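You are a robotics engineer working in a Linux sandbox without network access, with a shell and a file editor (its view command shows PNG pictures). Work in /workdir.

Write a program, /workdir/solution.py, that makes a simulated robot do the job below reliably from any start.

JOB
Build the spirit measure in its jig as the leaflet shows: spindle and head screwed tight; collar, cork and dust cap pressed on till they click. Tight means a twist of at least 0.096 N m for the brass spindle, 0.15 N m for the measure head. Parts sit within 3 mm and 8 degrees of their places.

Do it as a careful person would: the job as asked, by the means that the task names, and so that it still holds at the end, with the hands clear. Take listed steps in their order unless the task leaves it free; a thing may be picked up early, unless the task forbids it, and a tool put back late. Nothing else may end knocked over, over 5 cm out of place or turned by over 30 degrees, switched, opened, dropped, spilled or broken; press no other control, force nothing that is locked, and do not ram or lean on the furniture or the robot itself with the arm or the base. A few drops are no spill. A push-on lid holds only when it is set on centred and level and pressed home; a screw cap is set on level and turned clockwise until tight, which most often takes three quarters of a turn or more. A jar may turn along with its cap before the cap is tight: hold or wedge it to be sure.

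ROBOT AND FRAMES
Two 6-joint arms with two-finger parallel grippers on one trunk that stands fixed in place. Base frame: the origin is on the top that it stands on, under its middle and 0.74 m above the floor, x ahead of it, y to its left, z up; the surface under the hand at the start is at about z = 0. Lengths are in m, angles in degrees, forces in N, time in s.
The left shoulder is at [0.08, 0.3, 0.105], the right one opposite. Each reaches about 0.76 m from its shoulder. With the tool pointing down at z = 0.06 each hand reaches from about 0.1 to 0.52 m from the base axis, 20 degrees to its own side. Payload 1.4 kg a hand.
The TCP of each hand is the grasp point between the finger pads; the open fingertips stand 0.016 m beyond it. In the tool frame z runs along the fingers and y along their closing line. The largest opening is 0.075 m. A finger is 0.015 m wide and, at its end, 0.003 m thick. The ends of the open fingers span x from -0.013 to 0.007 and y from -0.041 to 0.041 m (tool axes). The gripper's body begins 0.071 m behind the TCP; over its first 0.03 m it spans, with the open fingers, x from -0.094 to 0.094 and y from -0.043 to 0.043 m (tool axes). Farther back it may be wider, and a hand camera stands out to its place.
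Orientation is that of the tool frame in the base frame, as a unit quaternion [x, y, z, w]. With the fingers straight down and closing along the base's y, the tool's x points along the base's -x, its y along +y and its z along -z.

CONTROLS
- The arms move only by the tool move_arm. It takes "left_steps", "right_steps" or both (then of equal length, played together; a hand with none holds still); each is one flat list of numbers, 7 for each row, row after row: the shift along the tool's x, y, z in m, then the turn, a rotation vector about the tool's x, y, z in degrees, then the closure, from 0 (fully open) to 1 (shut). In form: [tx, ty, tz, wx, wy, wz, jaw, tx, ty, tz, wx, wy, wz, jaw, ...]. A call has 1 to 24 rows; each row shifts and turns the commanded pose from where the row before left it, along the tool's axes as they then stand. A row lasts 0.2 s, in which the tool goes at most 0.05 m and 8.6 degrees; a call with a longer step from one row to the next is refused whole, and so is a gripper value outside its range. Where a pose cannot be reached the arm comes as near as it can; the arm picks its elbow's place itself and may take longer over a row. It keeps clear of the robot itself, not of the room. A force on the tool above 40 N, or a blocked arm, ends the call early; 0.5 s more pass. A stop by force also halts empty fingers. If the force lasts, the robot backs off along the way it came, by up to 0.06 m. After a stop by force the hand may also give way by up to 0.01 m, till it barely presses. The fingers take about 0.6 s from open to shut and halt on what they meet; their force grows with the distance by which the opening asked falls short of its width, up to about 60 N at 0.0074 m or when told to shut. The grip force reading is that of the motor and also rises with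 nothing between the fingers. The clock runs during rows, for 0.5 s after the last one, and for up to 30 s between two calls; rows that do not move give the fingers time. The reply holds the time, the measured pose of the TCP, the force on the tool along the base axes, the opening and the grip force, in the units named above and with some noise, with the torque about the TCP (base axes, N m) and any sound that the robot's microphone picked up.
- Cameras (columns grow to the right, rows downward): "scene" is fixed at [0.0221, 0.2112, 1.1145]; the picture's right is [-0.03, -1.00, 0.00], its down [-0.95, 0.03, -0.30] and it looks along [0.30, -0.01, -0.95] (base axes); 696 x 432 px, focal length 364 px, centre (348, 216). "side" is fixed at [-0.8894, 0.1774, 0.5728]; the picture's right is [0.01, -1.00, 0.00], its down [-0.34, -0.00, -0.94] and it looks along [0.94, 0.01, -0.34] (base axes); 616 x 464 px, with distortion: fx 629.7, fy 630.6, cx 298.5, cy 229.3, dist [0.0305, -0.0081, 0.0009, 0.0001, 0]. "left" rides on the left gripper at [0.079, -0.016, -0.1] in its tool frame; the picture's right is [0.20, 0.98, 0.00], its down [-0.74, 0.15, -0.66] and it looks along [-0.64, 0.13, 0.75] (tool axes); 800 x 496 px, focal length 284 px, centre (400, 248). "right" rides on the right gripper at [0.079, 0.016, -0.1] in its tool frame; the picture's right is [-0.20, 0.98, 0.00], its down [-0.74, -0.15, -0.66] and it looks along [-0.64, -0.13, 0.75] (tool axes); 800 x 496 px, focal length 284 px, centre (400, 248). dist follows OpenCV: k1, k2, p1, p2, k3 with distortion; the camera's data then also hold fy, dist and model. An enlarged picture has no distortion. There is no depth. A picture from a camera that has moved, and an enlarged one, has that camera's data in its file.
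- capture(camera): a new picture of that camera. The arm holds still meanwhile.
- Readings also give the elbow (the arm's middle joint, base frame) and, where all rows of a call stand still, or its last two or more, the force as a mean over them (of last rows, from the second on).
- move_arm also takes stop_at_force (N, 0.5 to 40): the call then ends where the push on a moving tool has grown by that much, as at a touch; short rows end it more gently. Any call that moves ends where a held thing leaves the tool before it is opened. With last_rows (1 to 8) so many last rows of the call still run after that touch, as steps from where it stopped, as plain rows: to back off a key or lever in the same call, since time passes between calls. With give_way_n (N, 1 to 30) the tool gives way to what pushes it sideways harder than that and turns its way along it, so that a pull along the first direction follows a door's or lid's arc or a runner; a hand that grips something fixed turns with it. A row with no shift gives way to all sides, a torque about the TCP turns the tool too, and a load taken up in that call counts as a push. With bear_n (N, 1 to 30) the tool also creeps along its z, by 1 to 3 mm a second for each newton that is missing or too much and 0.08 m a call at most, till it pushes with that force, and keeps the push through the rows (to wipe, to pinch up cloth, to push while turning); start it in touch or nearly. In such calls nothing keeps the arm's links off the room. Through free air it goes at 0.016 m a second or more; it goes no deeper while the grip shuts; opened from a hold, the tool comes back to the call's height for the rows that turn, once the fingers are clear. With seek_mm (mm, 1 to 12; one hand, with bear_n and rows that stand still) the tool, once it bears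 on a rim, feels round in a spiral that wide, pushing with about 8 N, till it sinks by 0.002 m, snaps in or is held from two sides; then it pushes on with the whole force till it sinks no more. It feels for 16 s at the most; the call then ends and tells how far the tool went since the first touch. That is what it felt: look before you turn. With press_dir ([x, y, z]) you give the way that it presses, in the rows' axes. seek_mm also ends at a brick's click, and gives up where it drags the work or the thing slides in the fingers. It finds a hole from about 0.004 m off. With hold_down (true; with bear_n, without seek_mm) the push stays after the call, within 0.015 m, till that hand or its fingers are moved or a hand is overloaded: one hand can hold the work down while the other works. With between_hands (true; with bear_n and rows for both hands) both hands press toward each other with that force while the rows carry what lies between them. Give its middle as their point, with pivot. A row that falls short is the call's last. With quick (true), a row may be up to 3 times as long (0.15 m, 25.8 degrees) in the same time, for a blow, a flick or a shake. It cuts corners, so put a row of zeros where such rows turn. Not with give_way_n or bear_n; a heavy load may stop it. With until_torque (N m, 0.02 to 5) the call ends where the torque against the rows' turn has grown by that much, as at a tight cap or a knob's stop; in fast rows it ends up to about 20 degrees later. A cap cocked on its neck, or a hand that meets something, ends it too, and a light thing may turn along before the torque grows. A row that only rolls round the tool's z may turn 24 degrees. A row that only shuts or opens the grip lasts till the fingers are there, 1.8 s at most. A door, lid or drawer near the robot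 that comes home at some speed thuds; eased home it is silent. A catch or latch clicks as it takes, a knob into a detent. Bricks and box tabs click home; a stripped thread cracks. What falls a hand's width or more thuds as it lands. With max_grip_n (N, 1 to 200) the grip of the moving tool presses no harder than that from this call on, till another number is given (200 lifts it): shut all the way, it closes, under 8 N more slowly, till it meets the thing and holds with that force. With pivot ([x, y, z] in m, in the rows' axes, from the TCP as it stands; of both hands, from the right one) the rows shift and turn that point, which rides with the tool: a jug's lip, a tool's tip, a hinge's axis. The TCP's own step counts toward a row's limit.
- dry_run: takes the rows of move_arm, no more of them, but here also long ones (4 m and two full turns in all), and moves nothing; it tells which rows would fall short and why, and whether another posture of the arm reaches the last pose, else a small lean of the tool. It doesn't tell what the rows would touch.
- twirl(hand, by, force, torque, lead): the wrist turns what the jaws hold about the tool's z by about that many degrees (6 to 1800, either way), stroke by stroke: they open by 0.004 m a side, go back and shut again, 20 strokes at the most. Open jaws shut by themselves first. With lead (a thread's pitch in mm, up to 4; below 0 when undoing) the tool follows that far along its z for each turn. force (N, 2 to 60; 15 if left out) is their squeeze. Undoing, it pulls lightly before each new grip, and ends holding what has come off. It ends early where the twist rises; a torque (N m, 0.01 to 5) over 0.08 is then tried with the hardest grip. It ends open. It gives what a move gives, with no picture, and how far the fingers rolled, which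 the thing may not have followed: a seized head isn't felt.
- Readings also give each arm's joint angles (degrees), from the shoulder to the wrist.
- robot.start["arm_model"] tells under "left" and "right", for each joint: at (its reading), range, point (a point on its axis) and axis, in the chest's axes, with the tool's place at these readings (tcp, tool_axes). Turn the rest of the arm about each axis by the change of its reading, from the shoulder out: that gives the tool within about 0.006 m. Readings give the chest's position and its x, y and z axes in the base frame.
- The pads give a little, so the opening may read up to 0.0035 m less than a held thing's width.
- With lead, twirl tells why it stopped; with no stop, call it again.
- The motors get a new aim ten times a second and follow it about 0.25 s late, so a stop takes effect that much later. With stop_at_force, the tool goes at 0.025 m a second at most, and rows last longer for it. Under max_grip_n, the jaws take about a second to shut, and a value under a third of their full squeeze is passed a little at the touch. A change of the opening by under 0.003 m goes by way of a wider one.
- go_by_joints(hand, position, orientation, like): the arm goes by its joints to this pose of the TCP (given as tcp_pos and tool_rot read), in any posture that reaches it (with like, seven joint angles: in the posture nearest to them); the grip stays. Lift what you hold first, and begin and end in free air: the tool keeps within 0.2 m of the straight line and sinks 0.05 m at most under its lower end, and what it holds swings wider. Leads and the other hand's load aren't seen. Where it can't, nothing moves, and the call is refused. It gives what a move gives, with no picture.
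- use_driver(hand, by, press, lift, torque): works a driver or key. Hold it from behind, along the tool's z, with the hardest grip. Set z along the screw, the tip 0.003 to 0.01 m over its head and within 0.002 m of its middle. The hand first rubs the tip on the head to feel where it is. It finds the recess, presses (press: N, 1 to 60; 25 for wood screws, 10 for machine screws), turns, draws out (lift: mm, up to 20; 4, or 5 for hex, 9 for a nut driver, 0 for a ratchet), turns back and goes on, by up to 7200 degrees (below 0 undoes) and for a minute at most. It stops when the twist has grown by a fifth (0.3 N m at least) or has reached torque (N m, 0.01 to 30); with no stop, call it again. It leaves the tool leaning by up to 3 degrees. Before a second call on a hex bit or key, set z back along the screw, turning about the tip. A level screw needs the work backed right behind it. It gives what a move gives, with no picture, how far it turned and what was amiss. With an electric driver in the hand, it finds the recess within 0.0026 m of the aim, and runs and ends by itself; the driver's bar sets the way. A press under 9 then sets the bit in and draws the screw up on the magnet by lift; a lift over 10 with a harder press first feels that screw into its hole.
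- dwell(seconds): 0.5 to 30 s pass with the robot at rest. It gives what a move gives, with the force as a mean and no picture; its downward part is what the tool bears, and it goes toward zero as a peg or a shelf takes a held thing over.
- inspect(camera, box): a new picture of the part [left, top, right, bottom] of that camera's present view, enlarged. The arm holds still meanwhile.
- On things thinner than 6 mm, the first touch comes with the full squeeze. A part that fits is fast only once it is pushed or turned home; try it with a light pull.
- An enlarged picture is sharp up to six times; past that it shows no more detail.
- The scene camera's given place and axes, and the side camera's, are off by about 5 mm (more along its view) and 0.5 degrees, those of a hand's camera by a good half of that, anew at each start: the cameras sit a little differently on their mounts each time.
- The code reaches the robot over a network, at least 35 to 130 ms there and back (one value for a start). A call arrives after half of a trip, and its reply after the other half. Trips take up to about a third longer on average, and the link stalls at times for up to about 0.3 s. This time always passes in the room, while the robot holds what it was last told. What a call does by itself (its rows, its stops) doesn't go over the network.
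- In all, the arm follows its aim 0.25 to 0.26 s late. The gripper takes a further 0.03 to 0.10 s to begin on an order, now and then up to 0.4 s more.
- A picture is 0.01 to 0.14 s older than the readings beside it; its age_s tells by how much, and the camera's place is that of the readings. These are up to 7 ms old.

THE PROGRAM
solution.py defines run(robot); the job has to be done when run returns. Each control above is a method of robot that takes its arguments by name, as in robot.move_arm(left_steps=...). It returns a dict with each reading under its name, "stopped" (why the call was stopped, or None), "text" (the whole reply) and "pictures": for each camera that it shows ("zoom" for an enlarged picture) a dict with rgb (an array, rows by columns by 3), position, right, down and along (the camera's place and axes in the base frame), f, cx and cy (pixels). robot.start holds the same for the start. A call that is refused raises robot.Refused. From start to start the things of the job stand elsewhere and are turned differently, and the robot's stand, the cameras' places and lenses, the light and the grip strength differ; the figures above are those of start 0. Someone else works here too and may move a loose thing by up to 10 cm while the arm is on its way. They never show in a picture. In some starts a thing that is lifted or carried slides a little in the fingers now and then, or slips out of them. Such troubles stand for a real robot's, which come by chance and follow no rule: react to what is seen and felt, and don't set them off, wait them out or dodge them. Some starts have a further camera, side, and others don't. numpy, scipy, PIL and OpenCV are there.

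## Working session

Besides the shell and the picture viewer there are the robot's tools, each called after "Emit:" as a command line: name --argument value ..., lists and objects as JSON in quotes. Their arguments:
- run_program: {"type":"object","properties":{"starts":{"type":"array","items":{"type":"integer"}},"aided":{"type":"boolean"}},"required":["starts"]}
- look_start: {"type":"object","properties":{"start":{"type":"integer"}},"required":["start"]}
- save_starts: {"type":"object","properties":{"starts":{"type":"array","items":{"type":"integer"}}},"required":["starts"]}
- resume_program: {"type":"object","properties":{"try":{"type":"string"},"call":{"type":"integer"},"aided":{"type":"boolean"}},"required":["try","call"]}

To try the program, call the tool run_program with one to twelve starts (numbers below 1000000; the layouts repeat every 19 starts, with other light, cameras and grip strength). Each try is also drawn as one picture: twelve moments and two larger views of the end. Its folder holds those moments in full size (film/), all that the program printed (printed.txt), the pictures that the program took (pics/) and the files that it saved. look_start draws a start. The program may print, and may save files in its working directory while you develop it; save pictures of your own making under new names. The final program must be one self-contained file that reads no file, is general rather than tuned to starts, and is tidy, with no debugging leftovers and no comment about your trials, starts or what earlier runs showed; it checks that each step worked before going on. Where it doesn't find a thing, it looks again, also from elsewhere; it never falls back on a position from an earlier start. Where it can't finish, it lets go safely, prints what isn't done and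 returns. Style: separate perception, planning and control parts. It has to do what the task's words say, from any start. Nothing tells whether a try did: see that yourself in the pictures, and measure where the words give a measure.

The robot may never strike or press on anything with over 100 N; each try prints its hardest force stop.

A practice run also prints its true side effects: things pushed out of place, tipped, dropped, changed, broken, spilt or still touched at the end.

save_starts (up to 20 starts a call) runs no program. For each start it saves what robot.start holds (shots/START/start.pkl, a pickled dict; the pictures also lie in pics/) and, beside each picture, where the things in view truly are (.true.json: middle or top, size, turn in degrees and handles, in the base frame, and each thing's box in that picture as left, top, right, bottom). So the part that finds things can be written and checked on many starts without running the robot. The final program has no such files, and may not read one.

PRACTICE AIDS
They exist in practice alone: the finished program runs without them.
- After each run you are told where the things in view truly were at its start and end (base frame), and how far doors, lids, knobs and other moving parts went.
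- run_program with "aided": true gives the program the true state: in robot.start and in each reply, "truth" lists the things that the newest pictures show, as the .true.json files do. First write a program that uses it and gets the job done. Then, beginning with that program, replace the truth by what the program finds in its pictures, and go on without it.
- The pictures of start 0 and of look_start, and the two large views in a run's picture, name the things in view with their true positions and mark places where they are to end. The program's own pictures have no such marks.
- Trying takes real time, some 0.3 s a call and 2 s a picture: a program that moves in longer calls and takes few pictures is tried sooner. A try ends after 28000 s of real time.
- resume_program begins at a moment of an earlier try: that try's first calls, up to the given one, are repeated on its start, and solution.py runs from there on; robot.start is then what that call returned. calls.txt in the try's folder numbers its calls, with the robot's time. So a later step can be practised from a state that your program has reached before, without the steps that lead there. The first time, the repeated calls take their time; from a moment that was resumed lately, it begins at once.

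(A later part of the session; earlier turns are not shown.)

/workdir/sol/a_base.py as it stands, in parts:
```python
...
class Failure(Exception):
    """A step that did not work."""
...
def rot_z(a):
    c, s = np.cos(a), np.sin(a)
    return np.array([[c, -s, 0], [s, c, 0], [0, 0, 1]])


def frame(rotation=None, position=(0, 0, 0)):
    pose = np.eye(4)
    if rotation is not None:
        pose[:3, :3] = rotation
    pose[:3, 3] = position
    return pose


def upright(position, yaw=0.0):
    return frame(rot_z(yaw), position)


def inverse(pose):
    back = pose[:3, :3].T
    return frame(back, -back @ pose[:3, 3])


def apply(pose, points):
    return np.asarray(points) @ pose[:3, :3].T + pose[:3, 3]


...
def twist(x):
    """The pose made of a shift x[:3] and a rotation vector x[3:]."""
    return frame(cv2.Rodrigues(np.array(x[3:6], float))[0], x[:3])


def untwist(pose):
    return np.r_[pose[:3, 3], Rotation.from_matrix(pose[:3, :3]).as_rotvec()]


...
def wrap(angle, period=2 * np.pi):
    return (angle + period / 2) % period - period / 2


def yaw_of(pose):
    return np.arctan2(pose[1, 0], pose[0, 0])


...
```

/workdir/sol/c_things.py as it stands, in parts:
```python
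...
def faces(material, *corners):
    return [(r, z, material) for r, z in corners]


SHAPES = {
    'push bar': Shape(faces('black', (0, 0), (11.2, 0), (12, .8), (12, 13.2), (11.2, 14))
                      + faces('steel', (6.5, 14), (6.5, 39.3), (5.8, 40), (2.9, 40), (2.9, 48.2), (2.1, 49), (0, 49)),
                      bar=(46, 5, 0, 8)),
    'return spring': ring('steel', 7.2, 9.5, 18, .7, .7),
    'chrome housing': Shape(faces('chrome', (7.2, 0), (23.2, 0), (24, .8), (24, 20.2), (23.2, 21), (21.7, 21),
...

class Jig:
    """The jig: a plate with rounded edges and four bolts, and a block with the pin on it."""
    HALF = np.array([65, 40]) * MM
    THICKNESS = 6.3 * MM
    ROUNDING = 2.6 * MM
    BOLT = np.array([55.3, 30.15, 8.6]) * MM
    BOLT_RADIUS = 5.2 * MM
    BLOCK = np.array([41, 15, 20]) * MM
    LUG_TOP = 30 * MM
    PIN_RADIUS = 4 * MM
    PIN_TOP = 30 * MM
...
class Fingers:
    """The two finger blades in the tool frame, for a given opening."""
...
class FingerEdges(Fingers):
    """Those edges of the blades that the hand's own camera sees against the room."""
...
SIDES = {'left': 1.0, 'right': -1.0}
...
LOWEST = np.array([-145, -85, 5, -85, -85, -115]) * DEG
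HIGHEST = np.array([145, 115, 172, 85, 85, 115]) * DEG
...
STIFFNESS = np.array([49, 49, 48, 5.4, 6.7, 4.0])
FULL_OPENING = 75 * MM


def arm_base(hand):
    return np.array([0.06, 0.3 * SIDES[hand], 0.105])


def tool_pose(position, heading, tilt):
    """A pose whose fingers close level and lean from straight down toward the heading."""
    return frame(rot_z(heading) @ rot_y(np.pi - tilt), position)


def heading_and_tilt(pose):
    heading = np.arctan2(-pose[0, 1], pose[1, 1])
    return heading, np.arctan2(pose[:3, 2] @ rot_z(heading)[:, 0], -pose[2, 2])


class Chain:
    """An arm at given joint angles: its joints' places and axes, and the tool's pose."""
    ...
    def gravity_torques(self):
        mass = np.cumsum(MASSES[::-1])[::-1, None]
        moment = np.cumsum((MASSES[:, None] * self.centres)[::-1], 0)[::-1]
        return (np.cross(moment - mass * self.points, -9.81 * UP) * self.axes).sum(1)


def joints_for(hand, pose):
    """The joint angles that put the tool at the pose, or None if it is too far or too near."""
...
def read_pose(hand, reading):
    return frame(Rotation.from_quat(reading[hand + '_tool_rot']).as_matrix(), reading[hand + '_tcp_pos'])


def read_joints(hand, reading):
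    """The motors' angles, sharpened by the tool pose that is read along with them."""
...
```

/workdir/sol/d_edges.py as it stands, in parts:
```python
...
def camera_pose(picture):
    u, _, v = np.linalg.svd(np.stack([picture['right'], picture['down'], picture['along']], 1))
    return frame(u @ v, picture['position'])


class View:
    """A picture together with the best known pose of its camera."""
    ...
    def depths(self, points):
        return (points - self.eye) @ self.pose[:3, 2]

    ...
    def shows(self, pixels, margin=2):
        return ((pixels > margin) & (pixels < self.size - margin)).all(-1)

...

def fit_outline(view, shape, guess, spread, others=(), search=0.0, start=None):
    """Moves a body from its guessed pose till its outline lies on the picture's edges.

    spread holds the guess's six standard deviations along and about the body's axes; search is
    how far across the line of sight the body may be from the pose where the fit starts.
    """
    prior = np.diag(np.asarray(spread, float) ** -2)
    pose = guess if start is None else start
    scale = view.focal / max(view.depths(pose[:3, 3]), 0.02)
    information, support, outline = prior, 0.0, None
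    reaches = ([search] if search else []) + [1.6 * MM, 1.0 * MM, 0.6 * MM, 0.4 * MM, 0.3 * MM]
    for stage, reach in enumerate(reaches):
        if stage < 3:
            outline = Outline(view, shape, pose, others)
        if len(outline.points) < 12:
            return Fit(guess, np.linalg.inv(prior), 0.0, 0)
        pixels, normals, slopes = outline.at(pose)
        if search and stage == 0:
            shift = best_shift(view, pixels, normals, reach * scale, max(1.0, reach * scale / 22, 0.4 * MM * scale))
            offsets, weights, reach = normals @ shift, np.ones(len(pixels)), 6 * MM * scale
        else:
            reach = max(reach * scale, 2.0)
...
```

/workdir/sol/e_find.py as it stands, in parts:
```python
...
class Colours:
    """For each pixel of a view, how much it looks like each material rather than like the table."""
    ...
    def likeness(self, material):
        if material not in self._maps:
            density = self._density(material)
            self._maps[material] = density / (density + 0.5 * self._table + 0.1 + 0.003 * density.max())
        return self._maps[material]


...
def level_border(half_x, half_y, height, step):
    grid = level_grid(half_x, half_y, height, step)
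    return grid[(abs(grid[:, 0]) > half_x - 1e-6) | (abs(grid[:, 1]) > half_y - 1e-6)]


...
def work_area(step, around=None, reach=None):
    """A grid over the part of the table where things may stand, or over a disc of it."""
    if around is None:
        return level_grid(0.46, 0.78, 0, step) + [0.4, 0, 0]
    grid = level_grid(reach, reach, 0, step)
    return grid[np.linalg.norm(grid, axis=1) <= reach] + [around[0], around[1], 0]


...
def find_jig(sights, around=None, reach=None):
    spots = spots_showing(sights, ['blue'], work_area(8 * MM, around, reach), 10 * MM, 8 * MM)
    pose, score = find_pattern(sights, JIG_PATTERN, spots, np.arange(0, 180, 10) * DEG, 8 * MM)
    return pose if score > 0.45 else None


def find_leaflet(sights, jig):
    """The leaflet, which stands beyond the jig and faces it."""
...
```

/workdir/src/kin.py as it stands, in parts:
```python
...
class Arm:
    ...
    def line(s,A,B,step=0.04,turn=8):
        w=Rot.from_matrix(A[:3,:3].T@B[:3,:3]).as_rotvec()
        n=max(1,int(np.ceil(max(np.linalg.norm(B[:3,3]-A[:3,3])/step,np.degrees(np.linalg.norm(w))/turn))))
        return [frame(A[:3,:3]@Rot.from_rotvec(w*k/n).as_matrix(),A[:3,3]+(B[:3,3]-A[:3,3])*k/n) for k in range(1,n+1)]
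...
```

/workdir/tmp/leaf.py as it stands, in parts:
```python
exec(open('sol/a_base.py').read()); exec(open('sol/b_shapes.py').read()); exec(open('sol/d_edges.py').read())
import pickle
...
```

```bash
cd /workdir; cat > sol/g_calib.py <<'E'

class Calibration:
    """Where the hands truly are, learned from the pictures that their cameras take of the jig.

    A true joint angle is the motor's plus an offset, a bend under the arm's weight and a play that
    depends on the way the joint last turned. A small twist of the tool takes up the rest.
    """
    EXPECTED = np.r_[np.zeros(6), np.array([0, .05, .06, .4, .4, 0, -.15, 0, 0, -.1, -.15, -.15]) * DEG, np.zeros(6)]
    SPREAD = np.r_[np.array([3, 3, 3, 3, 3, 5, .01, .04, .06, .35, .3, .01, .12, .03, .03, .1, .12, .12]) * DEG,
                   np.full(3, 0.8 * MM), np.full(3, 0.25 * DEG)]
    JOINT_NOISE = np.array([.08, .04, .04, .12, .12, .15]) * DEG

    def __init__(self):
        self.values = {hand: self.EXPECTED.copy() for hand in SIDES}
        self.jig = self._first_jig = None
        self._sightings = []

    def set_rough_jig(self, pose):
        self.jig = self._first_jig = pose

    def count(self, hand):
        return sum(sighting[0] == hand for sighting in self._sightings)

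    def _correction(self, hand, joints, sense):
        values = self.values[hand]
        return values[:6] + values[6:12] * Chain(hand, joints).gravity_torques() + values[12:18] * sense

    def chain(self, hand, joints, sense):
        chain = Chain(hand, joints + self._correction(hand, joints, sense))
        chain.tool = chain.tool @ twist(self.values[hand][18:])
        return chain

    def motor_joints(self, hand, pose, sense=0.0):
        """The motor angles for a true tool pose, or None if the arm cannot take it."""
        true = joints_for(hand, pose @ inverse(twist(self.values[hand][18:])))
        if true is None:
            return None
        joints = true - self._correction(hand, true - self.values[hand][:6], sense)
        return joints if np.all((joints > LOWEST) & (joints < HIGHEST)) else None

    def learn(self, hand, joints, sense, fit):
        """Takes in a fit of the jig that was made with the arm at these motor angles."""
        seen = inverse(self.chain(hand, joints, sense).tool) @ fit.pose
        self._sightings.append((hand, joints, sense, seen, fit.covariance))
        for _ in range(3):
            self._improve()

    def _improve(self):
        hands, size = list(SIDES), len(self.EXPECTED)
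        jig_off = np.r_[(self.jig - self._first_jig)[:2, 3], wrap(yaw_of(self.jig) - yaw_of(self._first_jig))]
        weights = np.r_[self.SPREAD, self.SPREAD, 8 * MM, 8 * MM, 1.5 * DEG] ** -2
        information = np.diag(weights)
        pull = -weights * np.concatenate([self.values[hand] - self.EXPECTED for hand in hands] + [jig_off])
        turn = np.kron(np.eye(2), self.jig[:3, :3])
        for hand, joints, sense, seen, covariance in self._sightings:
            chain = self.chain(hand, joints, sense)
            placed = chain.tool @ seen
            miss = turn @ untwist(inverse(self.jig) @ placed)
            by_joint, axes = chain.jacobian(placed[:3, 3]), chain.tool[:3, :3]
            by_tool = np.block([[axes, np.cross(axes.T, placed[:3, 3] - chain.tool[:3, 3]).T], [0 * axes, axes]])
            slopes, first = np.zeros((6, len(weights))), hands.index(hand) * size
            slopes[:, first:first + size] = np.hstack([by_joint, by_joint * chain.gravity_torques(),
                                                       by_joint * sense, by_tool])
            slopes[[0, 1, 5], [-3, -2, -1]] = -1
            weight = np.linalg.inv(2 * turn @ covariance @ turn.T + by_joint * self.JOINT_NOISE ** 2 @ by_joint.T
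                                   + np.diag(np.repeat([0.15 * MM, 0.05 * DEG], 3) ** 2))
            information += slopes.T @ weight @ slopes
            pull -= slopes.T @ weight @ miss
        step = np.linalg.solve(information, pull)
        for k, hand in enumerate(hands):
            self.values[hand] = self.values[hand] + step[k * size:(k + 1) * size]
        self.jig = upright(self.jig[:3, 3] + [step[-3], step[-2], 0], yaw_of(self.jig) + step[-1])

E
cat > sol/h_plan.py <<'E'

# ======================================================================================
# Planning
# ======================================================================================

def hand_spheres(hand, opening):
    """Spheres (x, y, z, radius) in the tool frame that cover the fingers, the gripper and its camera."""
    spheres = []
    for back in np.array([0, 8, 16, 24, 33, 42, 51, 60, 68, 80]) * MM:
        width, thickness = (np.interp(back, Fingers.BACK, v) for v in (Fingers.WIDTH, Fingers.THICKNESS))
        radius = min(thickness / 2, 8 * MM)
        for x in np.linspace(radius, width - radius, int(width / max(7 * MM, 1.5 * radius)) + 2):
            for y in {radius, thickness - radius}:
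                spheres += [(Fingers.EDGE - x, side * (opening / 2 + y), FINGERTIP - radius - back, radius)
                            for side in (-1, 1)]
    spheres += [(x, y, -.088, .018) for x in np.linspace(-.09, .005, 5) for y in (-.035, 0, .035)]
    spheres += [(-.044, 0, z, .045) for z in (-.12, -.15)] + [(-.044, 0, z, .058) for z in (-.18, -.23)]
    spheres += [(x, -.016 * SIDES[hand], -.103, r) for x, r in ((.08, .02), (.05, .012), (.02, .012))]
    return np.array(spheres)


def load_spheres(shape, pose):
    """Spheres that cover a held part, whose pose is given in the tool frame."""
    around = np.array([rot_z(a)[:, 0] for a in np.arange(8) * np.pi / 4])
    points = [around * (shape.radius - 3 * MM) + UP * 3 * MM, [UP * (shape.height - 3 * MM)]]
    if shape.bar is not None:
        points.append([[x, 0, 3 * MM] for x in np.linspace(-1, 1, 9) * shape.extent])
    points = apply(pose, np.vstack(points))
    return np.c_[points, np.full(len(points), 3 * MM)]


def link_spheres(chain):
    """Spheres that cover the upper arm and the forearm."""
    t = np.linspace(0, 1, 7)[:, None]
    points = np.vstack([chain.points[k] + (chain.points[k + 1] - chain.points[k]) * t for k in (1, 2)])
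    return np.c_[points, np.repeat([.045, .06], 7)]


def moved_spheres(pose, spheres):
    return np.c_[apply(pose, spheres[:, :3]), spheres[:, 3]]


def outside(*excess):
    """The distance from a box-like body, given how far a point is beyond each pair of its faces."""
    excess = np.array(excess)
    return np.linalg.norm(np.maximum(excess, 0), axis=0) + np.minimum(excess.max(0), 0)


def box_distance(points, pose, half_x, half_y, top):
    x, y, z = apply(inverse(pose), points).T
    return outside(abs(x) - half_x, abs(y) - half_y, z - top)


def part_distance(points, shape, pose):
    x, y, z = apply(inverse(pose), points).T
    foot = shape.corners[shape.corners[:, 0] > 0.85 * shape.radius, 1].max()
    stem = shape.corners[shape.corners[:, 1] >= min(foot + 1 * MM, shape.height), 0].max()
    radial = np.hypot(x, y)
    distance = np.minimum(outside(radial - shape.radius, z - foot, -z), outside(radial - stem, z - shape.height, -z))
    if shape.bar is not None:
        distance = np.minimum(distance, box_distance(points, pose, shape.bar[0], shape.bar[1], shape.bar[3]))
    return distance


class Room:
    """What stands where, and how far a set of spheres keeps from it."""
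    FAR = 0.04

    def __init__(self, calibration):
        self.calibration = calibration
        self.leaflet = self.rest = None
        self.loose = {}
        self.built = {}
        self.arms = {}

    @property
    def jig(self):
        return self.calibration.jig

    def bodies(self, ignore=()):
        """The (shape, pose) of every part that is loose or in the jig."""
        poses = {**self.loose, **{name: self.jig @ pose for name, pose in self.built.items()}}
        return [(SHAPES[name], pose) for name, pose in poses.items() if name not in ignore]

    def distances(self, spheres, ignore=()):
        """For each sphere its distance from the nearest thing that stands on the table."""
        points = spheres[:, :3]
        found = [np.full(len(points), 1.0), np.hypot(points[:, 0], points[:, 1]) - 0.055]
        found += [box_distance(points, upright(arm_base(hand) * [1, 1, 0]), .04, .105, .01) for hand in SIDES]
        if self.leaflet is not None:
            x, y, z = apply(inverse(self.leaflet), points).T
            found += [outside(abs(x) - 0.225, (-0.1 - y) * 0.852 + z * 0.524, z - 0.27), 0.13 - y]
        if self.jig is not None and 'jig' not in ignore:
            found += [box_distance(points, self.jig, *Jig.HALF, Jig.BOLT[2]),
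                      box_distance(points, self.jig, *Jig.BLOCK[:2], Jig.LUG_TOP)]
        if self.rest is not None and 'rest' not in ignore:
            found.append(box_distance(points, self.rest, .077, .032, REST_HEIGHT))
        low, high = points.min(0) - 0.17, points.max(0) + 0.17
        found += [part_distance(points, shape, pose) for shape, pose in self.bodies(ignore)
                  if np.all((pose[:3, 3] > low) & (pose[:3, 3] < high + 0.05))]
        return np.min(found, 0) - spheres[:, 3]

    def clearance(self, hand, pose, spheres, ignore=()):
        """How far the arm keeps from everything with its tool at the pose; -1 if out of reach."""
        joints = self.calibration.motor_joints(hand, pose)
        if joints is None:
            return -1.0
        links, tool = link_spheres(Chain(hand, joints)), moved_spheres(pose, spheres)
        bulk = tool[tool[:, 3] > 7 * MM]
        found = [self.distances(np.vstack([tool, links[8:]]), ignore).min(), self.FAR,
                 2 * (bulk[:, 2] - bulk[:, 3]).min(),
                 gap(bulk, np.vstack([links[:5], np.r_[arm_base(hand) * [1, 1, .4], .05]]))]
        found += [gap(np.vstack([bulk, links]), other) - 0.02 for name, other in self.arms.items() if name != hand]
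        return min(found)


def gap(some, others):
    """The least distance between two sets of spheres."""
    return (np.linalg.norm(some[:, None, :3] - others[:, :3], axis=2) - some[:, 3:] - others[:, 3]).min()


def stance_of(hand, pose):
    """A tool pose as distance and bearing from the arm's base, height, turn off that bearing, and tilt."""
    x, y, _ = pose[:3, 3] - arm_base(hand)
    heading, tilt = heading_and_tilt(pose)
    bearing = np.arctan2(y, x)
    return np.array([np.hypot(x, y), bearing, pose[2, 3], wrap(heading - bearing), tilt])


def pose_of(hand, stance):
    distance, bearing, height, turn, tilt = stance
    position = arm_base(hand) * [1, 1, 0] + rot_z(bearing)[:, 0] * distance + UP * height
    return tool_pose(position, bearing + turn, tilt)


def stance_path(hand, stances, step=32 * MM, turn=6 * DEG):
    """Poses through the stances in steps that fit into one row each."""
    poses = []
    for a, b in zip(stances, stances[1:]):
        distance, bearing, height, twisting, tilt = b - a
        length = np.linalg.norm([distance, bearing * max(a[0], b[0]), height])
        count = int(np.ceil(max(length / step, np.hypot(bearing + twisting, tilt) / turn) - 0.02))
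        poses += [pose_of(hand, a + (b - a) * k / count) for k in range(1, count + 1)]
    return poses


def straight_path(start, goal, step):
    move = untwist(inverse(start) @ goal)
    count = max(1, int(np.ceil(max(np.linalg.norm(move[:3]) / step, np.linalg.norm(move[3:]) / (5 * DEG)))))
    return [start @ twist(move * k / count) for k in range(1, count + 1)]


def raised(room, hand, stance, height, distance):
    """The nearest stance within reach that is at least that high and at most that far out."""
    for nearer in (0, .03, .06, .1):
        for straighten in (1, .5, 0):
            for more_tilt in np.arange(0, 56, 5) * DEG:
                other = np.array([min(stance[0], distance) - nearer, stance[1], max(stance[2], height),
                                  stance[3] * straighten, stance[4] + more_tilt])
                joints = room.calibration.motor_joints(hand, pose_of(hand, other))
                if joints is not None and joints[3] < 81 * DEG and joints[2] > 28 * DEG:
                    return other
    return stance


def plan_route(room, hand, start, goal, spheres):
    """Poses that lead through free air from the start to the goal, as low and direct as is safe."""
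    a, b = stance_of(hand, start), stance_of(hand, goal)
    at_start, at_goal = (room.clearance(hand, pose_of(hand, s), spheres) for s in (a, b))
    best, best_margin = None, -12 * MM
    for height, distance in ((0, 9), (.1, 9), (.125, 9), (.15, 9), (.1, .3), (.18, 9), (.15, .3), (.21, 9),
                             (.15, .22), (.24, 9), (.21, .3), (.24, .22), (.3, .3)):
        via = [raised(room, hand, s, h, d) for s, h, d in
               ((a, height, 9), (a, height, distance), (b, height, distance), (b, height, 9))] if height else []
        poses, margin = stance_path(hand, [a, *via, b]) or [goal], 1.0
        for pose, following in zip(poses, poses[1:] + [goal]):
            for probe in (pose, pose @ twist(untwist(inverse(pose) @ following) / 2)):
                wanted = min(20 * MM, *(least - 2 * MM + 0.3 * np.linalg.norm((probe - end)[:3, 3])
                                        for least, end in ((at_start, start), (at_goal, goal))))
                margin = min(margin, room.clearance(hand, probe, spheres) - wanted)
            if margin <= best_margin:
                break
        if margin >= 0:
            return poses
        if margin > best_margin:
            best, best_margin = poses, margin
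    if best is None:
        raise Failure(f'the {hand} hand has no free way')
    return best


def parking_pose(room, hand):
    """A folded pose, turned away from the other arm as far as the room allows."""
    spheres = hand_spheres(hand, FULL_OPENING)
    poses = [pose_of(hand, [.2, SIDES[hand] * bearing * DEG, .13, 0, 0]) for bearing in (75, 55, 95, 35, 15, -5)]
    return max(poses, key=lambda pose: room.clearance(hand, pose, spheres))


def viewing_poses(room, hand, target, ranges):
    """Free poses whose tool points at the target from one of the ranges."""
    spheres, bearing = hand_spheres(hand, FULL_OPENING), stance_of(hand, frame(None, target))[1]
    poses = [tool_pose(target, bearing + turn * DEG, tilt * DEG) @ frame(None, -UP * distance)
             for turn in (0, -25, 25, -50, 50, -75, 75) for tilt in (0, 15, 30, 45, 58) for distance in ranges]
    return [pose for pose in poses if pose[2, 3] > 0.11 and room.clearance(hand, pose, spheres) > 0.035]


def calibration_poses(room, hand, count):
    """Views of the jig from postures that differ as much as they can."""
    poses = viewing_poses(room, hand, room.jig[:3, 3], (.12, .15, .19, .24, .3))
    if not poses:
        return []
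    joints = np.array([room.calibration.motor_joints(hand, pose) for pose in poses]) * [1.5, 1, 1, 1, 1, .6]
    distances = np.array([np.linalg.norm((pose - room.jig)[:3, 3]) for pose in poses])
    chosen = [int(np.argmin(abs(joints[:, 4]) + abs(joints[:, 5]) + 8 * abs(distances - 0.17)))]
    while len(chosen) < min(count, len(poses)):
        novelty = np.linalg.norm(joints[:, None] - joints[chosen], axis=2).min(1)
        chosen.append(int(np.argmax(novelty / (0.1 + distances))))
    return [poses[k] for k in chosen[:1] + sorted(chosen[1:], key=lambda k: joints[k, 5])]

E
cat > sol/j_arm.py <<'E'

# ======================================================================================
# Control
# ======================================================================================

class Arm:
    """One arm, moved in true poses. It leads its sticky joints by as much as they trail."""
    PULSE_GAIN = 0.65

    def __init__(self, robot, hand, room):
        self.robot, self.hand, self.room, self.calibration = robot, hand, room, room.calibration
        self.joints, self.sense = read_joints(hand, robot.start), np.zeros(6)
        self.load = None
        self.drag = np.array([[-.4, -1.5, -1.3, -1.1, -1.1, -1.1], [.4, 1.1, .7, 1.1, 1.1, 1.1]]) * DEG
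        self.stick = np.array([[-.5, -1.8, -1.4, -1.1, -1.1, -1.1], [.5, 1.3, .7, 1.1, 1.1, 1.1]]) * DEG
        self.command, self.closure = self.joints.copy(), 0.0
        self._commanded_pose = read_pose(hand, robot.start)
        picture = robot.start['pictures'][hand]
        self._given_mount = inverse(Chain(hand, self.joints).tool) @ camera_pose(picture)
        self.mount, self._lens = self._given_mount, picture
        self._take(robot.start)

    # ---- state

    @property
    def chain(self):
        return self.calibration.chain(self.hand, self.joints, self.sense)

    @property
    def pose(self):
        return self.chain.tool

    @property
    def fingers(self):
        return Fingers(self.opening), self.pose

    def spheres(self, opening=None):
        spheres = hand_spheres(self.hand, self.opening if opening is None else opening)
        return spheres if self.load is None else np.vstack([spheres, load_spheres(*self.load)])

    def _note_joints(self, joints):
        self.sense = np.clip(self.sense + (joints - self.joints) / (0.2 * DEG) * (abs(joints - self.joints) > 0.05 * DEG), -1, 1)
        self.joints = joints

    def _take(self, reading):
        self.reading, self.opening = reading, reading[self.hand + '_gripper_width']
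        self._note_joints(read_joints(self.hand, reading))
        chain = self.chain
        tool = moved_spheres(chain.tool, hand_spheres(self.hand, self.opening))
        self.room.arms[self.hand] = np.vstack([tool[tool[:, 3] > 7 * MM], link_spheres(chain)])

    # ---- pictures

    def look(self, points=None, margin=10 * MM):
        """A picture of the hand's camera, enlarged round the points if there are any."""
        if points is None:
            picture = self.robot.capture(camera=self.hand)['pictures'][self.hand]
        else:
            wide = View(self._lens, self.pose @ self.mount)
            picture = self.robot.inspect(camera=self.hand, box=zoom_box(wide, points, margin))['pictures']['zoom']
        self._note_joints(joints_for(self.hand, camera_pose(picture) @ inverse(self._given_mount)))
        return View(picture, self.pose @ self.mount)

    # ---- rows

    def play(self, commands, **options):
        """Plays one row for each set of commanded motor angles; False if that was stopped early."""
        rows, pose = [], self._commanded_pose
        for joints in commands:
            goal = Chain(self.hand, joints).tool
            move = untwist(inverse(pose) @ goal)
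            count = int(max(np.linalg.norm(move[:3]) / 0.048, np.linalg.norm(move[3:]) / (8.2 * DEG))) + 1
            for following in [pose @ twist(move * k / count) for k in range(1, count + 1)]:
                step = np.round(untwist(inverse(pose) @ following), 9)
                rows.append(([*step[:3], *np.degrees(step[3:]), self.closure], following))
                pose = following
        self.command, self.heard = commands[-1], ''
        for first in range(0, len(rows), 24):
            steps = [float(value) for row, _ in rows[first:first + 24] for value in row]
            self._take(self.robot.move_arm(**{self.hand + '_steps': steps}, **options))
            self._commanded_pose = rows[first:first + 24][-1][1]
            self.heard += self.reading['text']
            if self.reading['stopped']:
                self.resume()
                return False
        return True

    def resume(self):
        """Commands the pose where the arm stands, after a call that left the command unknown."""
        self.command = self.joints + self.drag.mean(0)
        pose = Chain(self.hand, self.command).tool
        self._take(self.robot.go_by_joints(
            hand=self.hand, position=pose[:3, 3].tolist(), like=self.reading[self.hand + '_joint angles'],
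            orientation=Rotation.from_matrix(pose[:3, :3]).as_quat().tolist()))
        self._commanded_pose = pose

    def set_opening(self, opening):
        """Sets the opening that the next rows ask for."""
        self.closure = float(np.clip(1 - opening / FULL_OPENING, 0, 1))

    def hold_still(self, rows=1, **options):
        return self.play([self.command] * rows, **options)

    def open_to(self, opening):
        self.set_opening(opening)
        self.hold_still()

    def shut(self, force):
        self.set_opening(0)
        self.hold_still(2, max_grip_n=force)

    # ---- moves

    def _lead(self, table, way):
        """The command's lead over joints that turn the given way, from -1 through 0 to 1."""
        return table.mean(0) + way * (table[1] - table[0]) / 2

    def joints_along(self, poses):
        path, sense = [self.joints], self.sense
        for pose in poses:
            joints = self.calibration.motor_joints(self.hand, pose, sense)
            if joints is None:
                raise Failure(f'the {self.hand} hand cannot reach that far')
            sense = np.clip(sense + (joints - path[-1]) / (0.3 * DEG), -1, 1)
            path.append(self.calibration.motor_joints(self.hand, pose, sense) if self._inside(joints) else joints)
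        return np.array(path)

    @staticmethod
    def _inside(joints):
        return np.all((joints > LOWEST + DEG) & (joints < HIGHEST - DEG))

    def follow(self, poses, free=True, **options):
        """Goes through the poses, one row each, and comes to rest at the last."""
        path = self.joints_along(poses)
        path = np.vstack([path[:-1], path[-1] + 0.3 * (path[-2] - path[-1]), path[-1]])
        way = np.clip(np.diff(path, axis=0) / (0.04 * DEG), -1, 1)
        commands = path[1:] + self._lead(self.drag, way)
        done = self.play([*commands, commands[-1], path[-1] + self._lead(self.drag, 0)], **options)
        if done and free:
            for k in np.flatnonzero(abs(path[-1] - path[max(0, len(path) - 6)]) > 1.5 * DEG):
                if abs(way[-1, k]) == 1:
                    self.drag[int(way[-1, k] > 0), k] += 0.3 * np.clip(path[-1, k] - self.joints[k], -DEG, DEG)
        return done

    def travel(self, goal):
        """Goes to the goal by a free way."""
        return self.follow(plan_route(self.room, self.hand, self.pose, goal, self.spheres()))

    def slide(self, goal, step=12 * MM, **options):
        """Goes to the goal in a straight line."""
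        return self.follow(straight_path(self.pose, goal, step), **options)

    def nudge(self, change, learn=True):
        """Turns joints by small angles with a short pulse, which friction does not swallow."""
        start, way = self.joints, np.sign(change) * (abs(change) > 0.06 * DEG)
        excess = np.minimum(abs(change) / self.PULSE_GAIN, abs(change) + 0.5 * DEG)
        pulse = start + self._lead(self.stick, way) + way * excess
        done = self.play([pulse, pulse, start + change * abs(way) + self._lead(self.stick, 0)])
        if done and learn:
            for k in np.flatnonzero(way):
                short = np.clip(start[k] + change[k] - self.joints[k], -0.4 * DEG, 0.4 * DEG)
                self.stick[int(way[k] > 0), k] += 0.6 * short
        return done

    def correction(self, goal, point, slack=1.0 * DEG):
        """The joint changes that take a point of the tool to where it is in the goal pose.

        Few joints are used where the orientation allows it, since each one that moves adds scatter.
        """
        chain = self.chain
        here = apply(chain.tool, point)
        miss = np.r_[apply(goal, point) - here, untwist(goal @ inverse(chain.tool))[3:]]
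        jacobian = chain.jacobian(here)
        for used in ([3, 4], [1, 3, 4], [1, 3, 4, 5], [0, 1, 3, 4, 5], [1, 2, 3, 4, 5]):
            weights = np.repeat([1 / (0.1 * MM), 1 / slack], 3)
            change = np.zeros(6)
            change[used] = np.linalg.lstsq(jacobian[:, used] * weights[:, None], miss * weights, rcond=None)[0]
            left = miss - jacobian @ change
            if np.linalg.norm(left[:3]) < 0.5 * MM and np.linalg.norm(left[3:]) < slack:
                break
        else:
            change = np.linalg.solve(jacobian.T @ jacobian + 1e-7 * np.eye(6), jacobian.T @ miss)
        way = np.sign(change) * (abs(change) > 0.08 * DEG)
        return change - self.calibration.values[self.hand][12:18] * (way - self.sense) * abs(way) * 0.5


def zoom_box(view, points, margin):
    """The part of a view, in its own proportions, that holds the points and a margin round them."""
    points = np.reshape(points, (-1, 3))
    pixels = np.clip(view.pixels(points), 0, view.size)
    room = margin * view.focal / max(view.depths(points).min(), 0.05)
    share = np.clip(((np.ptp(pixels, axis=0) + 2 * room) / view.size).max(), 1 / 5.9, 0.95)
    half = view.size * share / 2
    middle = np.clip((pixels.min(0) + pixels.max(0)) / 2, half, view.size - half)
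    return [int(round(v)) for v in (*(middle - half), *(middle + half))]

E
python - <<'E'
p='/workdir/sol/c_things.py'; s=open(p).read()
s=s.replace("FULL_OPENING = 75 * MM\n","FULL_OPENING = 75 * MM\nFINGERTIP = 16 * MM\n").replace("\n\nclass Jig:","REST_HEIGHT = 12 * MM\n\n\nclass Jig:")
open(p,'w').write(s)
E
```

```text
(no output)
```

```bash
cd /workdir; python - <<'E'
p='sol/d_edges.py'; s=open(p).read()
s=s.replace("def fit_outline(view, shape, guess, spread, others=(), search=0.0, start=None):","def fit_outline(view, shape, guess, spread, others=(), search=0.0, reach=1.6 * MM, start=None):")
s=s.replace('''    spread holds the guess's six standard deviations along and about the body's axes; search is
    how far across the line of sight the body may be from the pose where the fit starts.
''','''    spread holds the guess's six standard deviations along and about the body's axes, or their
    covariance. search is how far across the line of sight the whole body is sought from the pose
    where the fit starts, and reach how far each point then looks for its edge.
''')
s=s.replace("prior = np.diag(np.asarray(spread, float) ** -2)","prior = np.linalg.inv(spread if np.ndim(spread) == 2 else np.diag(np.square(spread)))")
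s=s.replace("reaches = ([search] if search else []) + [1.6 * MM, 1.0 * MM, 0.6 * MM, 0.4 * MM, 0.3 * MM]","reaches = ([search] if search else []) + list(np.geomspace(reach, 0.3 * MM, 5 + int(reach / MM / 2)))")
s=s.replace("        if stage < 3:\n","        if stage < 2 or reach > 0.8 * MM:\n")
s=s.replace('''    @property
    def eye(self):''','''    def showing(self, image):
        """The same view with another picture in it."""
        return View(dict(rgb=image, f=self.focal, cx=self.centre[0], cy=self.centre[1]), self.pose)

    @property
    def eye(self):''')
open(p,'w').write(s)
p='sol/j_arm.py'; s=open(p).read()
s=s.replace('''        self.sense = np.clip(self.sense + (joints - self.joints) / (0.2 * DEG) * (abs(joints - self.joints) > 0.05 * DEG), -1, 1)
        self.joints = joints
''','''        self.sense, self.joints = sense_after(self.sense, joints - self.joints), joints
''')
a=s.index("    def joints_along"); b=s.index("    def follow")
s=s[:a]+'''    def joints_along(self, poses):
        """The motor angles from here through the poses, and the way that each joint last turns."""
        path, sense = [self.joints], self.sense
        for pose in poses:
            joints = self.calibration.motor_joints(self.hand, pose)
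            if joints is None:
                raise Failure(f'the {self.hand} hand cannot reach that far')
            play = self.calibration.play(self.hand)
            sense = sense_after(sense, joints - play * sense - path[-1])
            path.append(joints - play * sense)
        return np.array(path), sense

'''+s[b:]
s=s.replace("path = self.joints_along(poses)","path, sense = self.joints_along(poses)")
s=s.replace("        if done and free:\n","        if done:\n            self.sense = sense\n        if done and free:\n")
s=s.replace("self.calibration.values[self.hand][12:18] *","self.calibration.play(self.hand) *")
s=s.replace('''def zoom_box(''','''def sense_after(sense, turn):
    """Where joints stand in their play, from -1 to 1, after the motors have turned."""
    return np.clip(sense + turn / (0.2 * DEG) * (abs(turn) > 0.05 * DEG), -1, 1)


def zoom_box(''')
open(p,'w').write(s)
p='sol/g_calib.py'; s=open(p).read()
s=s.replace('''    def _correction(''','''    def play(self, hand):
        return self.values[hand][12:18]

    def _correction(''')
s=s.replace("def motor_joints(self, hand, pose, sense=0.0):","def motor_joints(self, hand, pose):").replace("true - self.values[hand][:6], sense)","true - self.values[hand][:6], 0.0)")
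open(p,'w').write(s)
E
cat > sol/l_survey.py <<'E'

def blind_spots(view, groups):
    """The pixels of a view that are covered by groups of spheres."""
    mask = np.zeros(view.rgb.shape[:2], np.uint8)
    for spheres in groups:
        depths = view.depths(spheres[:, :3])
        for (x, y), depth, radius in zip(view.pixels(spheres[:, :3]), depths, spheres[:, 3]):
            if depth > 2 * radius and max(abs(x), abs(y)) < 9999:
                cv2.circle(mask, (int(x), int(y)), int(view.focal * radius / depth) + 2, 1, -1)
    return mask


def finger_mask(view, arm):
    """The pixels of a hand camera's view that its own fingers cover."""
    mask = np.zeros(view.rgb.shape[:2], np.uint8)
    for side in (-1, 1):
        sections = [[(Fingers.EDGE - x, side * (arm.opening / 2 + y), Fingers.TIP - back)
                     for x in (0, width) for y in (0, thickness)]
                    for back, width, thickness in zip(Fingers.BACK, Fingers.WIDTH, Fingers.THICKNESS)]
        for lower, upper in zip(sections, sections[1:]):
            pixels = view.pixels(apply(arm.pose, lower + upper))
            cv2.fillConvexPoly(mask, cv2.convexHull(pixels.astype(np.int32)), 1)
    return cv2.dilate(mask, np.ones((5, 5), np.uint8))


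class Lookout:
    """Takes the pictures from which the room and the arms' errors are learned."""
    JIG_CORNERS = level_border(.065, .04, .005, .065)

    def __init__(self, robot, room, arms):
        self.robot, self.room, self.arms = robot, room, arms

    def hand_sight(self, arm, points=None, margin=10 * MM):
        view = arm.look(points, margin)
        return Colours(view, finger_mask(view, arm))

    def scene_sight(self, zoom=1):
        """The scene camera's view, pieced together from enlarged tiles over the work area."""
        view = View(self.robot.capture(camera='scene')['pictures']['scene'])
        if zoom > 1:
            width, height = view.size
            mosaic = cv2.resize(view.rgb, None, fx=zoom, fy=zoom, interpolation=cv2.INTER_CUBIC)
            wanted = view.pixels(work_area(0.04, self.room.jig[:3, 3], 0.48))
            for column, row in sorted({tuple(tile) for tile in (wanted[view.shows(wanted)] * zoom // view.size).astype(int)}):
                box = [int(v) // zoom for v in (column * width, row * height, (column + 1) * width, (row + 1) * height)]
                tile = self.robot.inspect(camera='scene', box=box)['pictures']['zoom']
                scale = view.focal * zoom / tile['f']
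                x, y = view.centre * zoom - np.array([tile['cx'], tile['cy']]) * scale + (scale - 1) / 2
                cv2.warpAffine(np.asarray(tile['rgb'], np.float32), np.array([[scale, 0, x], [0, scale, y]]),
                               mosaic.shape[1::-1], mosaic, cv2.INTER_LINEAR, cv2.BORDER_TRANSPARENT)
            view = View(dict(rgb=mosaic, f=view.focal * zoom, cx=view.centre[0] * zoom, cy=view.centre[1] * zoom), view.pose)
        return Colours(view, blind_spots(view, [spheres * [1, 1, 1, 0.8] for spheres in self.room.arms.values()]))

    def measure_mount(self, arm):
        """Finds where the hand's camera sits from how it sees the fingers."""
        tool, spread = inverse(arm.mount), np.repeat([3 * MM, 0.3 * DEG], 3)
        for opening in (FULL_OPENING, 20 * MM, 45 * MM):
            arm.open_to(opening)
            tips = apply(arm.pose, [(0, y * (opening / 2 + 10 * MM), z) for y in (-1, 1) for z in (-.025, .015)])
            view, edges = arm.look(tips), FingerEdges(arm.opening)
            fit = fit_outline(view, edges, view.pose @ tool, spread, search=8 * MM)
            fit = fit_outline(view, edges, view.pose @ tool, spread, start=fit.pose)
            note('mount', arm.hand, fit.support, untwist(arm._given_mount @ inverse(view.pose) @ fit.pose) * 1000, view=view, bodies=[(edges, fit.pose)])
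            if fit.support > 0.45:
                tool, spread = inverse(view.pose) @ fit.pose, fit.covariance * 1.5
                arm.mount = inverse(tool)
        return np.ndim(spread) == 2

    def sight_jig(self, arm):
        """Takes a picture of the jig and learns from it; False if the jig was not made out."""
        room, calibration = self.room, self.room.calibration
        first = calibration.count(arm.hand) == 0
        sight = self.hand_sight(arm, apply(room.jig, self.JIG_CORNERS), 45 * MM if first else 18 * MM)
        rough = find_jig([sight], room.jig[:3, 3], 0.08 if first else 0.04)
        if rough is None:
            return False
        rough = upright(rough[:3, 3], yaw_of(room.jig) + wrap(yaw_of(rough) - yaw_of(room.jig), np.pi))
        others, spread = [arm.fingers, *room.bodies()], np.repeat([20 * MM, 5 * DEG], 3)
        blue = sight.view.showing(np.dstack([sight.likeness('blue') * 150] * 3))
        fit = fit_outline(blue, Jig(), rough, spread, others, reach=10 * MM)
        fit = fit_outline(sight.view, Jig(), rough, spread, others, start=fit.pose)
        note('jig', arm.hand, fit.support, untwist(inverse(room.jig) @ fit.pose) * np.repeat([1000, 1 / DEG], 3), view=sight.view, bodies=[(Jig(), fit.pose)])
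        if fit.support < 0.5:
            return False
        calibration.learn(arm.hand, arm.joints, arm.sense, fit)
        return True

    def calibrate(self, arm):
        measured = False
        for count in (4, 8):
            for pose in calibration_poses(self.room, arm.hand, count):
                arm.travel(pose)
                measured = measured or self.measure_mount(arm)
                if measured:
                    self.sight_jig(arm)
                if self.room.calibration.count(arm.hand) >= 4:
                    return
        if self.room.calibration.count(arm.hand) < 2:
            raise Failure(f'the {arm.hand} hand could not find its bearings on the jig')

    def park(self, arm):
        arm.travel(parking_pose(self.room, arm.hand))

    def find_fixtures(self, sights):
        room = self.room
        jig = find_jig(sights)
        if jig is not None:
            room.calibration.set_rough_jig(jig)
            room.leaflet = find_leaflet(sights, jig)

E
cat > tmp/dev.py <<'E'

import pickle, time
np.set_printoptions(precision=2, suppress=True, linewidth=220)
LOG = []; TEXT = []; ROBOT = [None]; CLOCK = [0.0]
def fmt(a):
    if isinstance(a, (float, np.floating)): return '%.2f' % a
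    return str(a)
def note(*words, view=None, bodies=(), others=()):
    line = '%5.0f ' % CLOCK[0] + ' '.join(fmt(w) for w in words)
    if view is not None:
        im = view.rgb.clip(0, 255).astype(np.uint8)
        LOG.append(dict(text=line, jpg=cv2.imencode('.webp', im, [cv2.IMWRITE_WEBP_QUALITY, 101])[1], f=view.focal, c=view.centre, pose=view.pose, bodies=[(describe(s), p) for s, p in bodies], others=[(describe(s), p) for s, p in others]))
        line = '[%d] ' % (len(LOG) - 1) + line
    TEXT.append(line)
def describe(s):
    for n, t in SHAPES.items():
        if t is s: return n
    if isinstance(s, Group): return ('Group', [(describe(a), p) for a, p in s.bodies])
    if isinstance(s, Fingers): return (type(s).__name__, s.half * 2)
    return (type(s).__name__,)
class Spy:
    def __init__(s, robot): s._r = robot; s.start = robot.start; s.Refused = robot.Refused; s.truth = {t['name']: t for t in robot.start.get('truth', [])}; s.n = 0
    def __getattr__(s, name):
        def call(**k):
            r = getattr(s._r, name)(**k); s.n += 1
            CLOCK[0] = r.get('time_s', CLOCK[0])
            s.truth.update({t['name']: t for t in r.get('truth', [])})
            extra = [l for l in r['text'].split('\n') if l and not l.startswith(('left_', 'right_', 'time_s', 'chest'))] if name not in ('inspect', 'capture') else []
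            if extra or r.get('stopped'): note('  call', s.n, name, r.get('stopped'), extra)
            return r
        return call
def save():
    pickle.dump(LOG, open('log.pkl', 'wb')); open('notes.txt', 'w').write('\n'.join(TEXT) + '\n')
E
cat > tmp/run_a.py <<'E'
def run(robot):
    robot = Spy(robot)
    try:
        room = Room(Calibration()); arms = {h: Arm(robot, h, room) for h in SIDES}; look = Lookout(robot, room, arms)
        look.find_fixtures([look.scene_sight()])
        for a in arms.values(): look.park(a)
        s = look.scene_sight(3); note('scene', view=s.view); LOG[-1]['seen'] = s.seen > 0
        look.find_fixtures([s])
        note('jig', room.jig[:2, 3] * 1000, yaw_of(room.jig) / DEG)
        for a in arms.values():
            look.calibrate(a)
            s = look.hand_sight(a); note('wide', a.hand, view=s.view); LOG[-1]['seen'] = s.seen > 0
            v = room.calibration.values[a.hand]; note(a.hand, v[:18] / DEG, v[18:21] * 1000, v[21:] / DEG, a.drag / DEG)
            look.park(a)
            s = look.hand_sight(a); note('wide', a.hand, view=s.view); LOG[-1]['seen'] = s.seen > 0
        note('jig', room.jig[:2, 3] * 1000, yaw_of(room.jig) / DEG)
    finally:
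        save()
E
cat > mk.sh <<'E'
#!/bin/sh
# usage: mk.sh extra files...   builds a development solution.py
cd /workdir; cat sol/[a-y]_*.py tmp/dev.py "$@" > solution.py; python -c "import ast;ast.parse(open('solution.py').read())"
E
chmod +x mk.sh; ./mk.sh tmp/run_a.py
cat > tmp/fake.py <<'E'
# a crude stand-in robot for catching programming errors
exec(open('solution.py').read())
import sys,os
class Fake:
    class Refused(Exception): pass
    def __init__(s,n):
        s.start=pickle.load(open(f'/workdir/shots/{n}/start.pkl','rb')); s.r=dict(s.start); s.p={h:read_pose(h,s.r) for h in SIDES}
        s.m={h:inverse(s.p[h])@camera_pose(s.r['pictures'][h]) for h in SIDES}
    def move_arm(s,**k):
        for h in SIDES:
            rows=np.reshape(k.get(h+'_steps',[]),(-1,7)); assert len(rows)<=24
            for r in rows:
                assert np.linalg.norm(r[:3])<=.05 and np.linalg.norm(r[3:6])<=8.6
                s.p[h]=s.p[h]@twist(np.r_[r[:3],np.radians(r[3:6])]); s.r[h+'_gripper_width']=.075*(1-r[6]); s.r['time_s']+=.2
            q=np.degrees(joints_for(h,s.p[h])); g=SIDES[h]
            s.r.update({h+'_tcp_pos':s.p[h][:3,3],h+'_tool_rot':Rotation.from_matrix(s.p[h][:3,:3]).as_quat(),h+'_joint angles':[-g*q[0],q[1],0,q[2],q[3],90-g*q[4],-g*q[5]]})
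        s.r['time_s']+=.6; s.r['text']=''; return dict(s.r)
    def capture(s,camera):
        p=dict(s.start['pictures'][camera])
        if camera in SIDES: C=s.p[camera]@s.m[camera]; p.update(position=C[:3,3],right=C[:3,0],down=C[:3,1],along=C[:3,2])
        return dict(pictures={camera:p},text='')
    def inspect(s,camera,box):
        p=s.capture(camera)['pictures'][camera]; H,W=p['rgb'].shape[:2]; k=W/(box[2]-box[0])
        p.update(rgb=cv2.resize(p['rgb'][box[1]:box[3],box[0]:box[2]],(W,H)),f=p['f']*k,cx=(p['cx']-box[0])*k,cy=(p['cy']-box[1])*k)
        return dict(pictures={'zoom':p},text='')
os.chdir('/tmp'); t=time.time()
try: run(Fake(int(sys.argv[1])))
finally: print('\n'.join(TEXT),time.time()-t)
E
python tmp/fake.py 4 2>&1 | tail -30
```

```text
[0]     8 scene
    8 jig [316.96 -54.48] 90.00
[1]    17 mount left 0.86 [ 0.24 -4.58  0.92  5.41 -6.88 -1.87]
[2]    18 mount left 0.00 [ 0.24 -4.58  0.92  5.41 -6.88 -1.87]
[3]    18 mount left 0.01 [ 0.23 -4.58  0.93  5.28 -6.89 -2.04] 4.2118895053863525
Traceback (most recent call last):
  File "/workdir/tmp/fake.py", line 27, in <module>
    try: run(Fake(int(sys.argv[1])))
         ~~~^^^^^^^^^^^^^^^^^^^^^^^^
  File "<string>", line 1381, in run
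  File "<string>", line 1326, in calibrate
Failure: the left hand could not find its bearings on the jig
```

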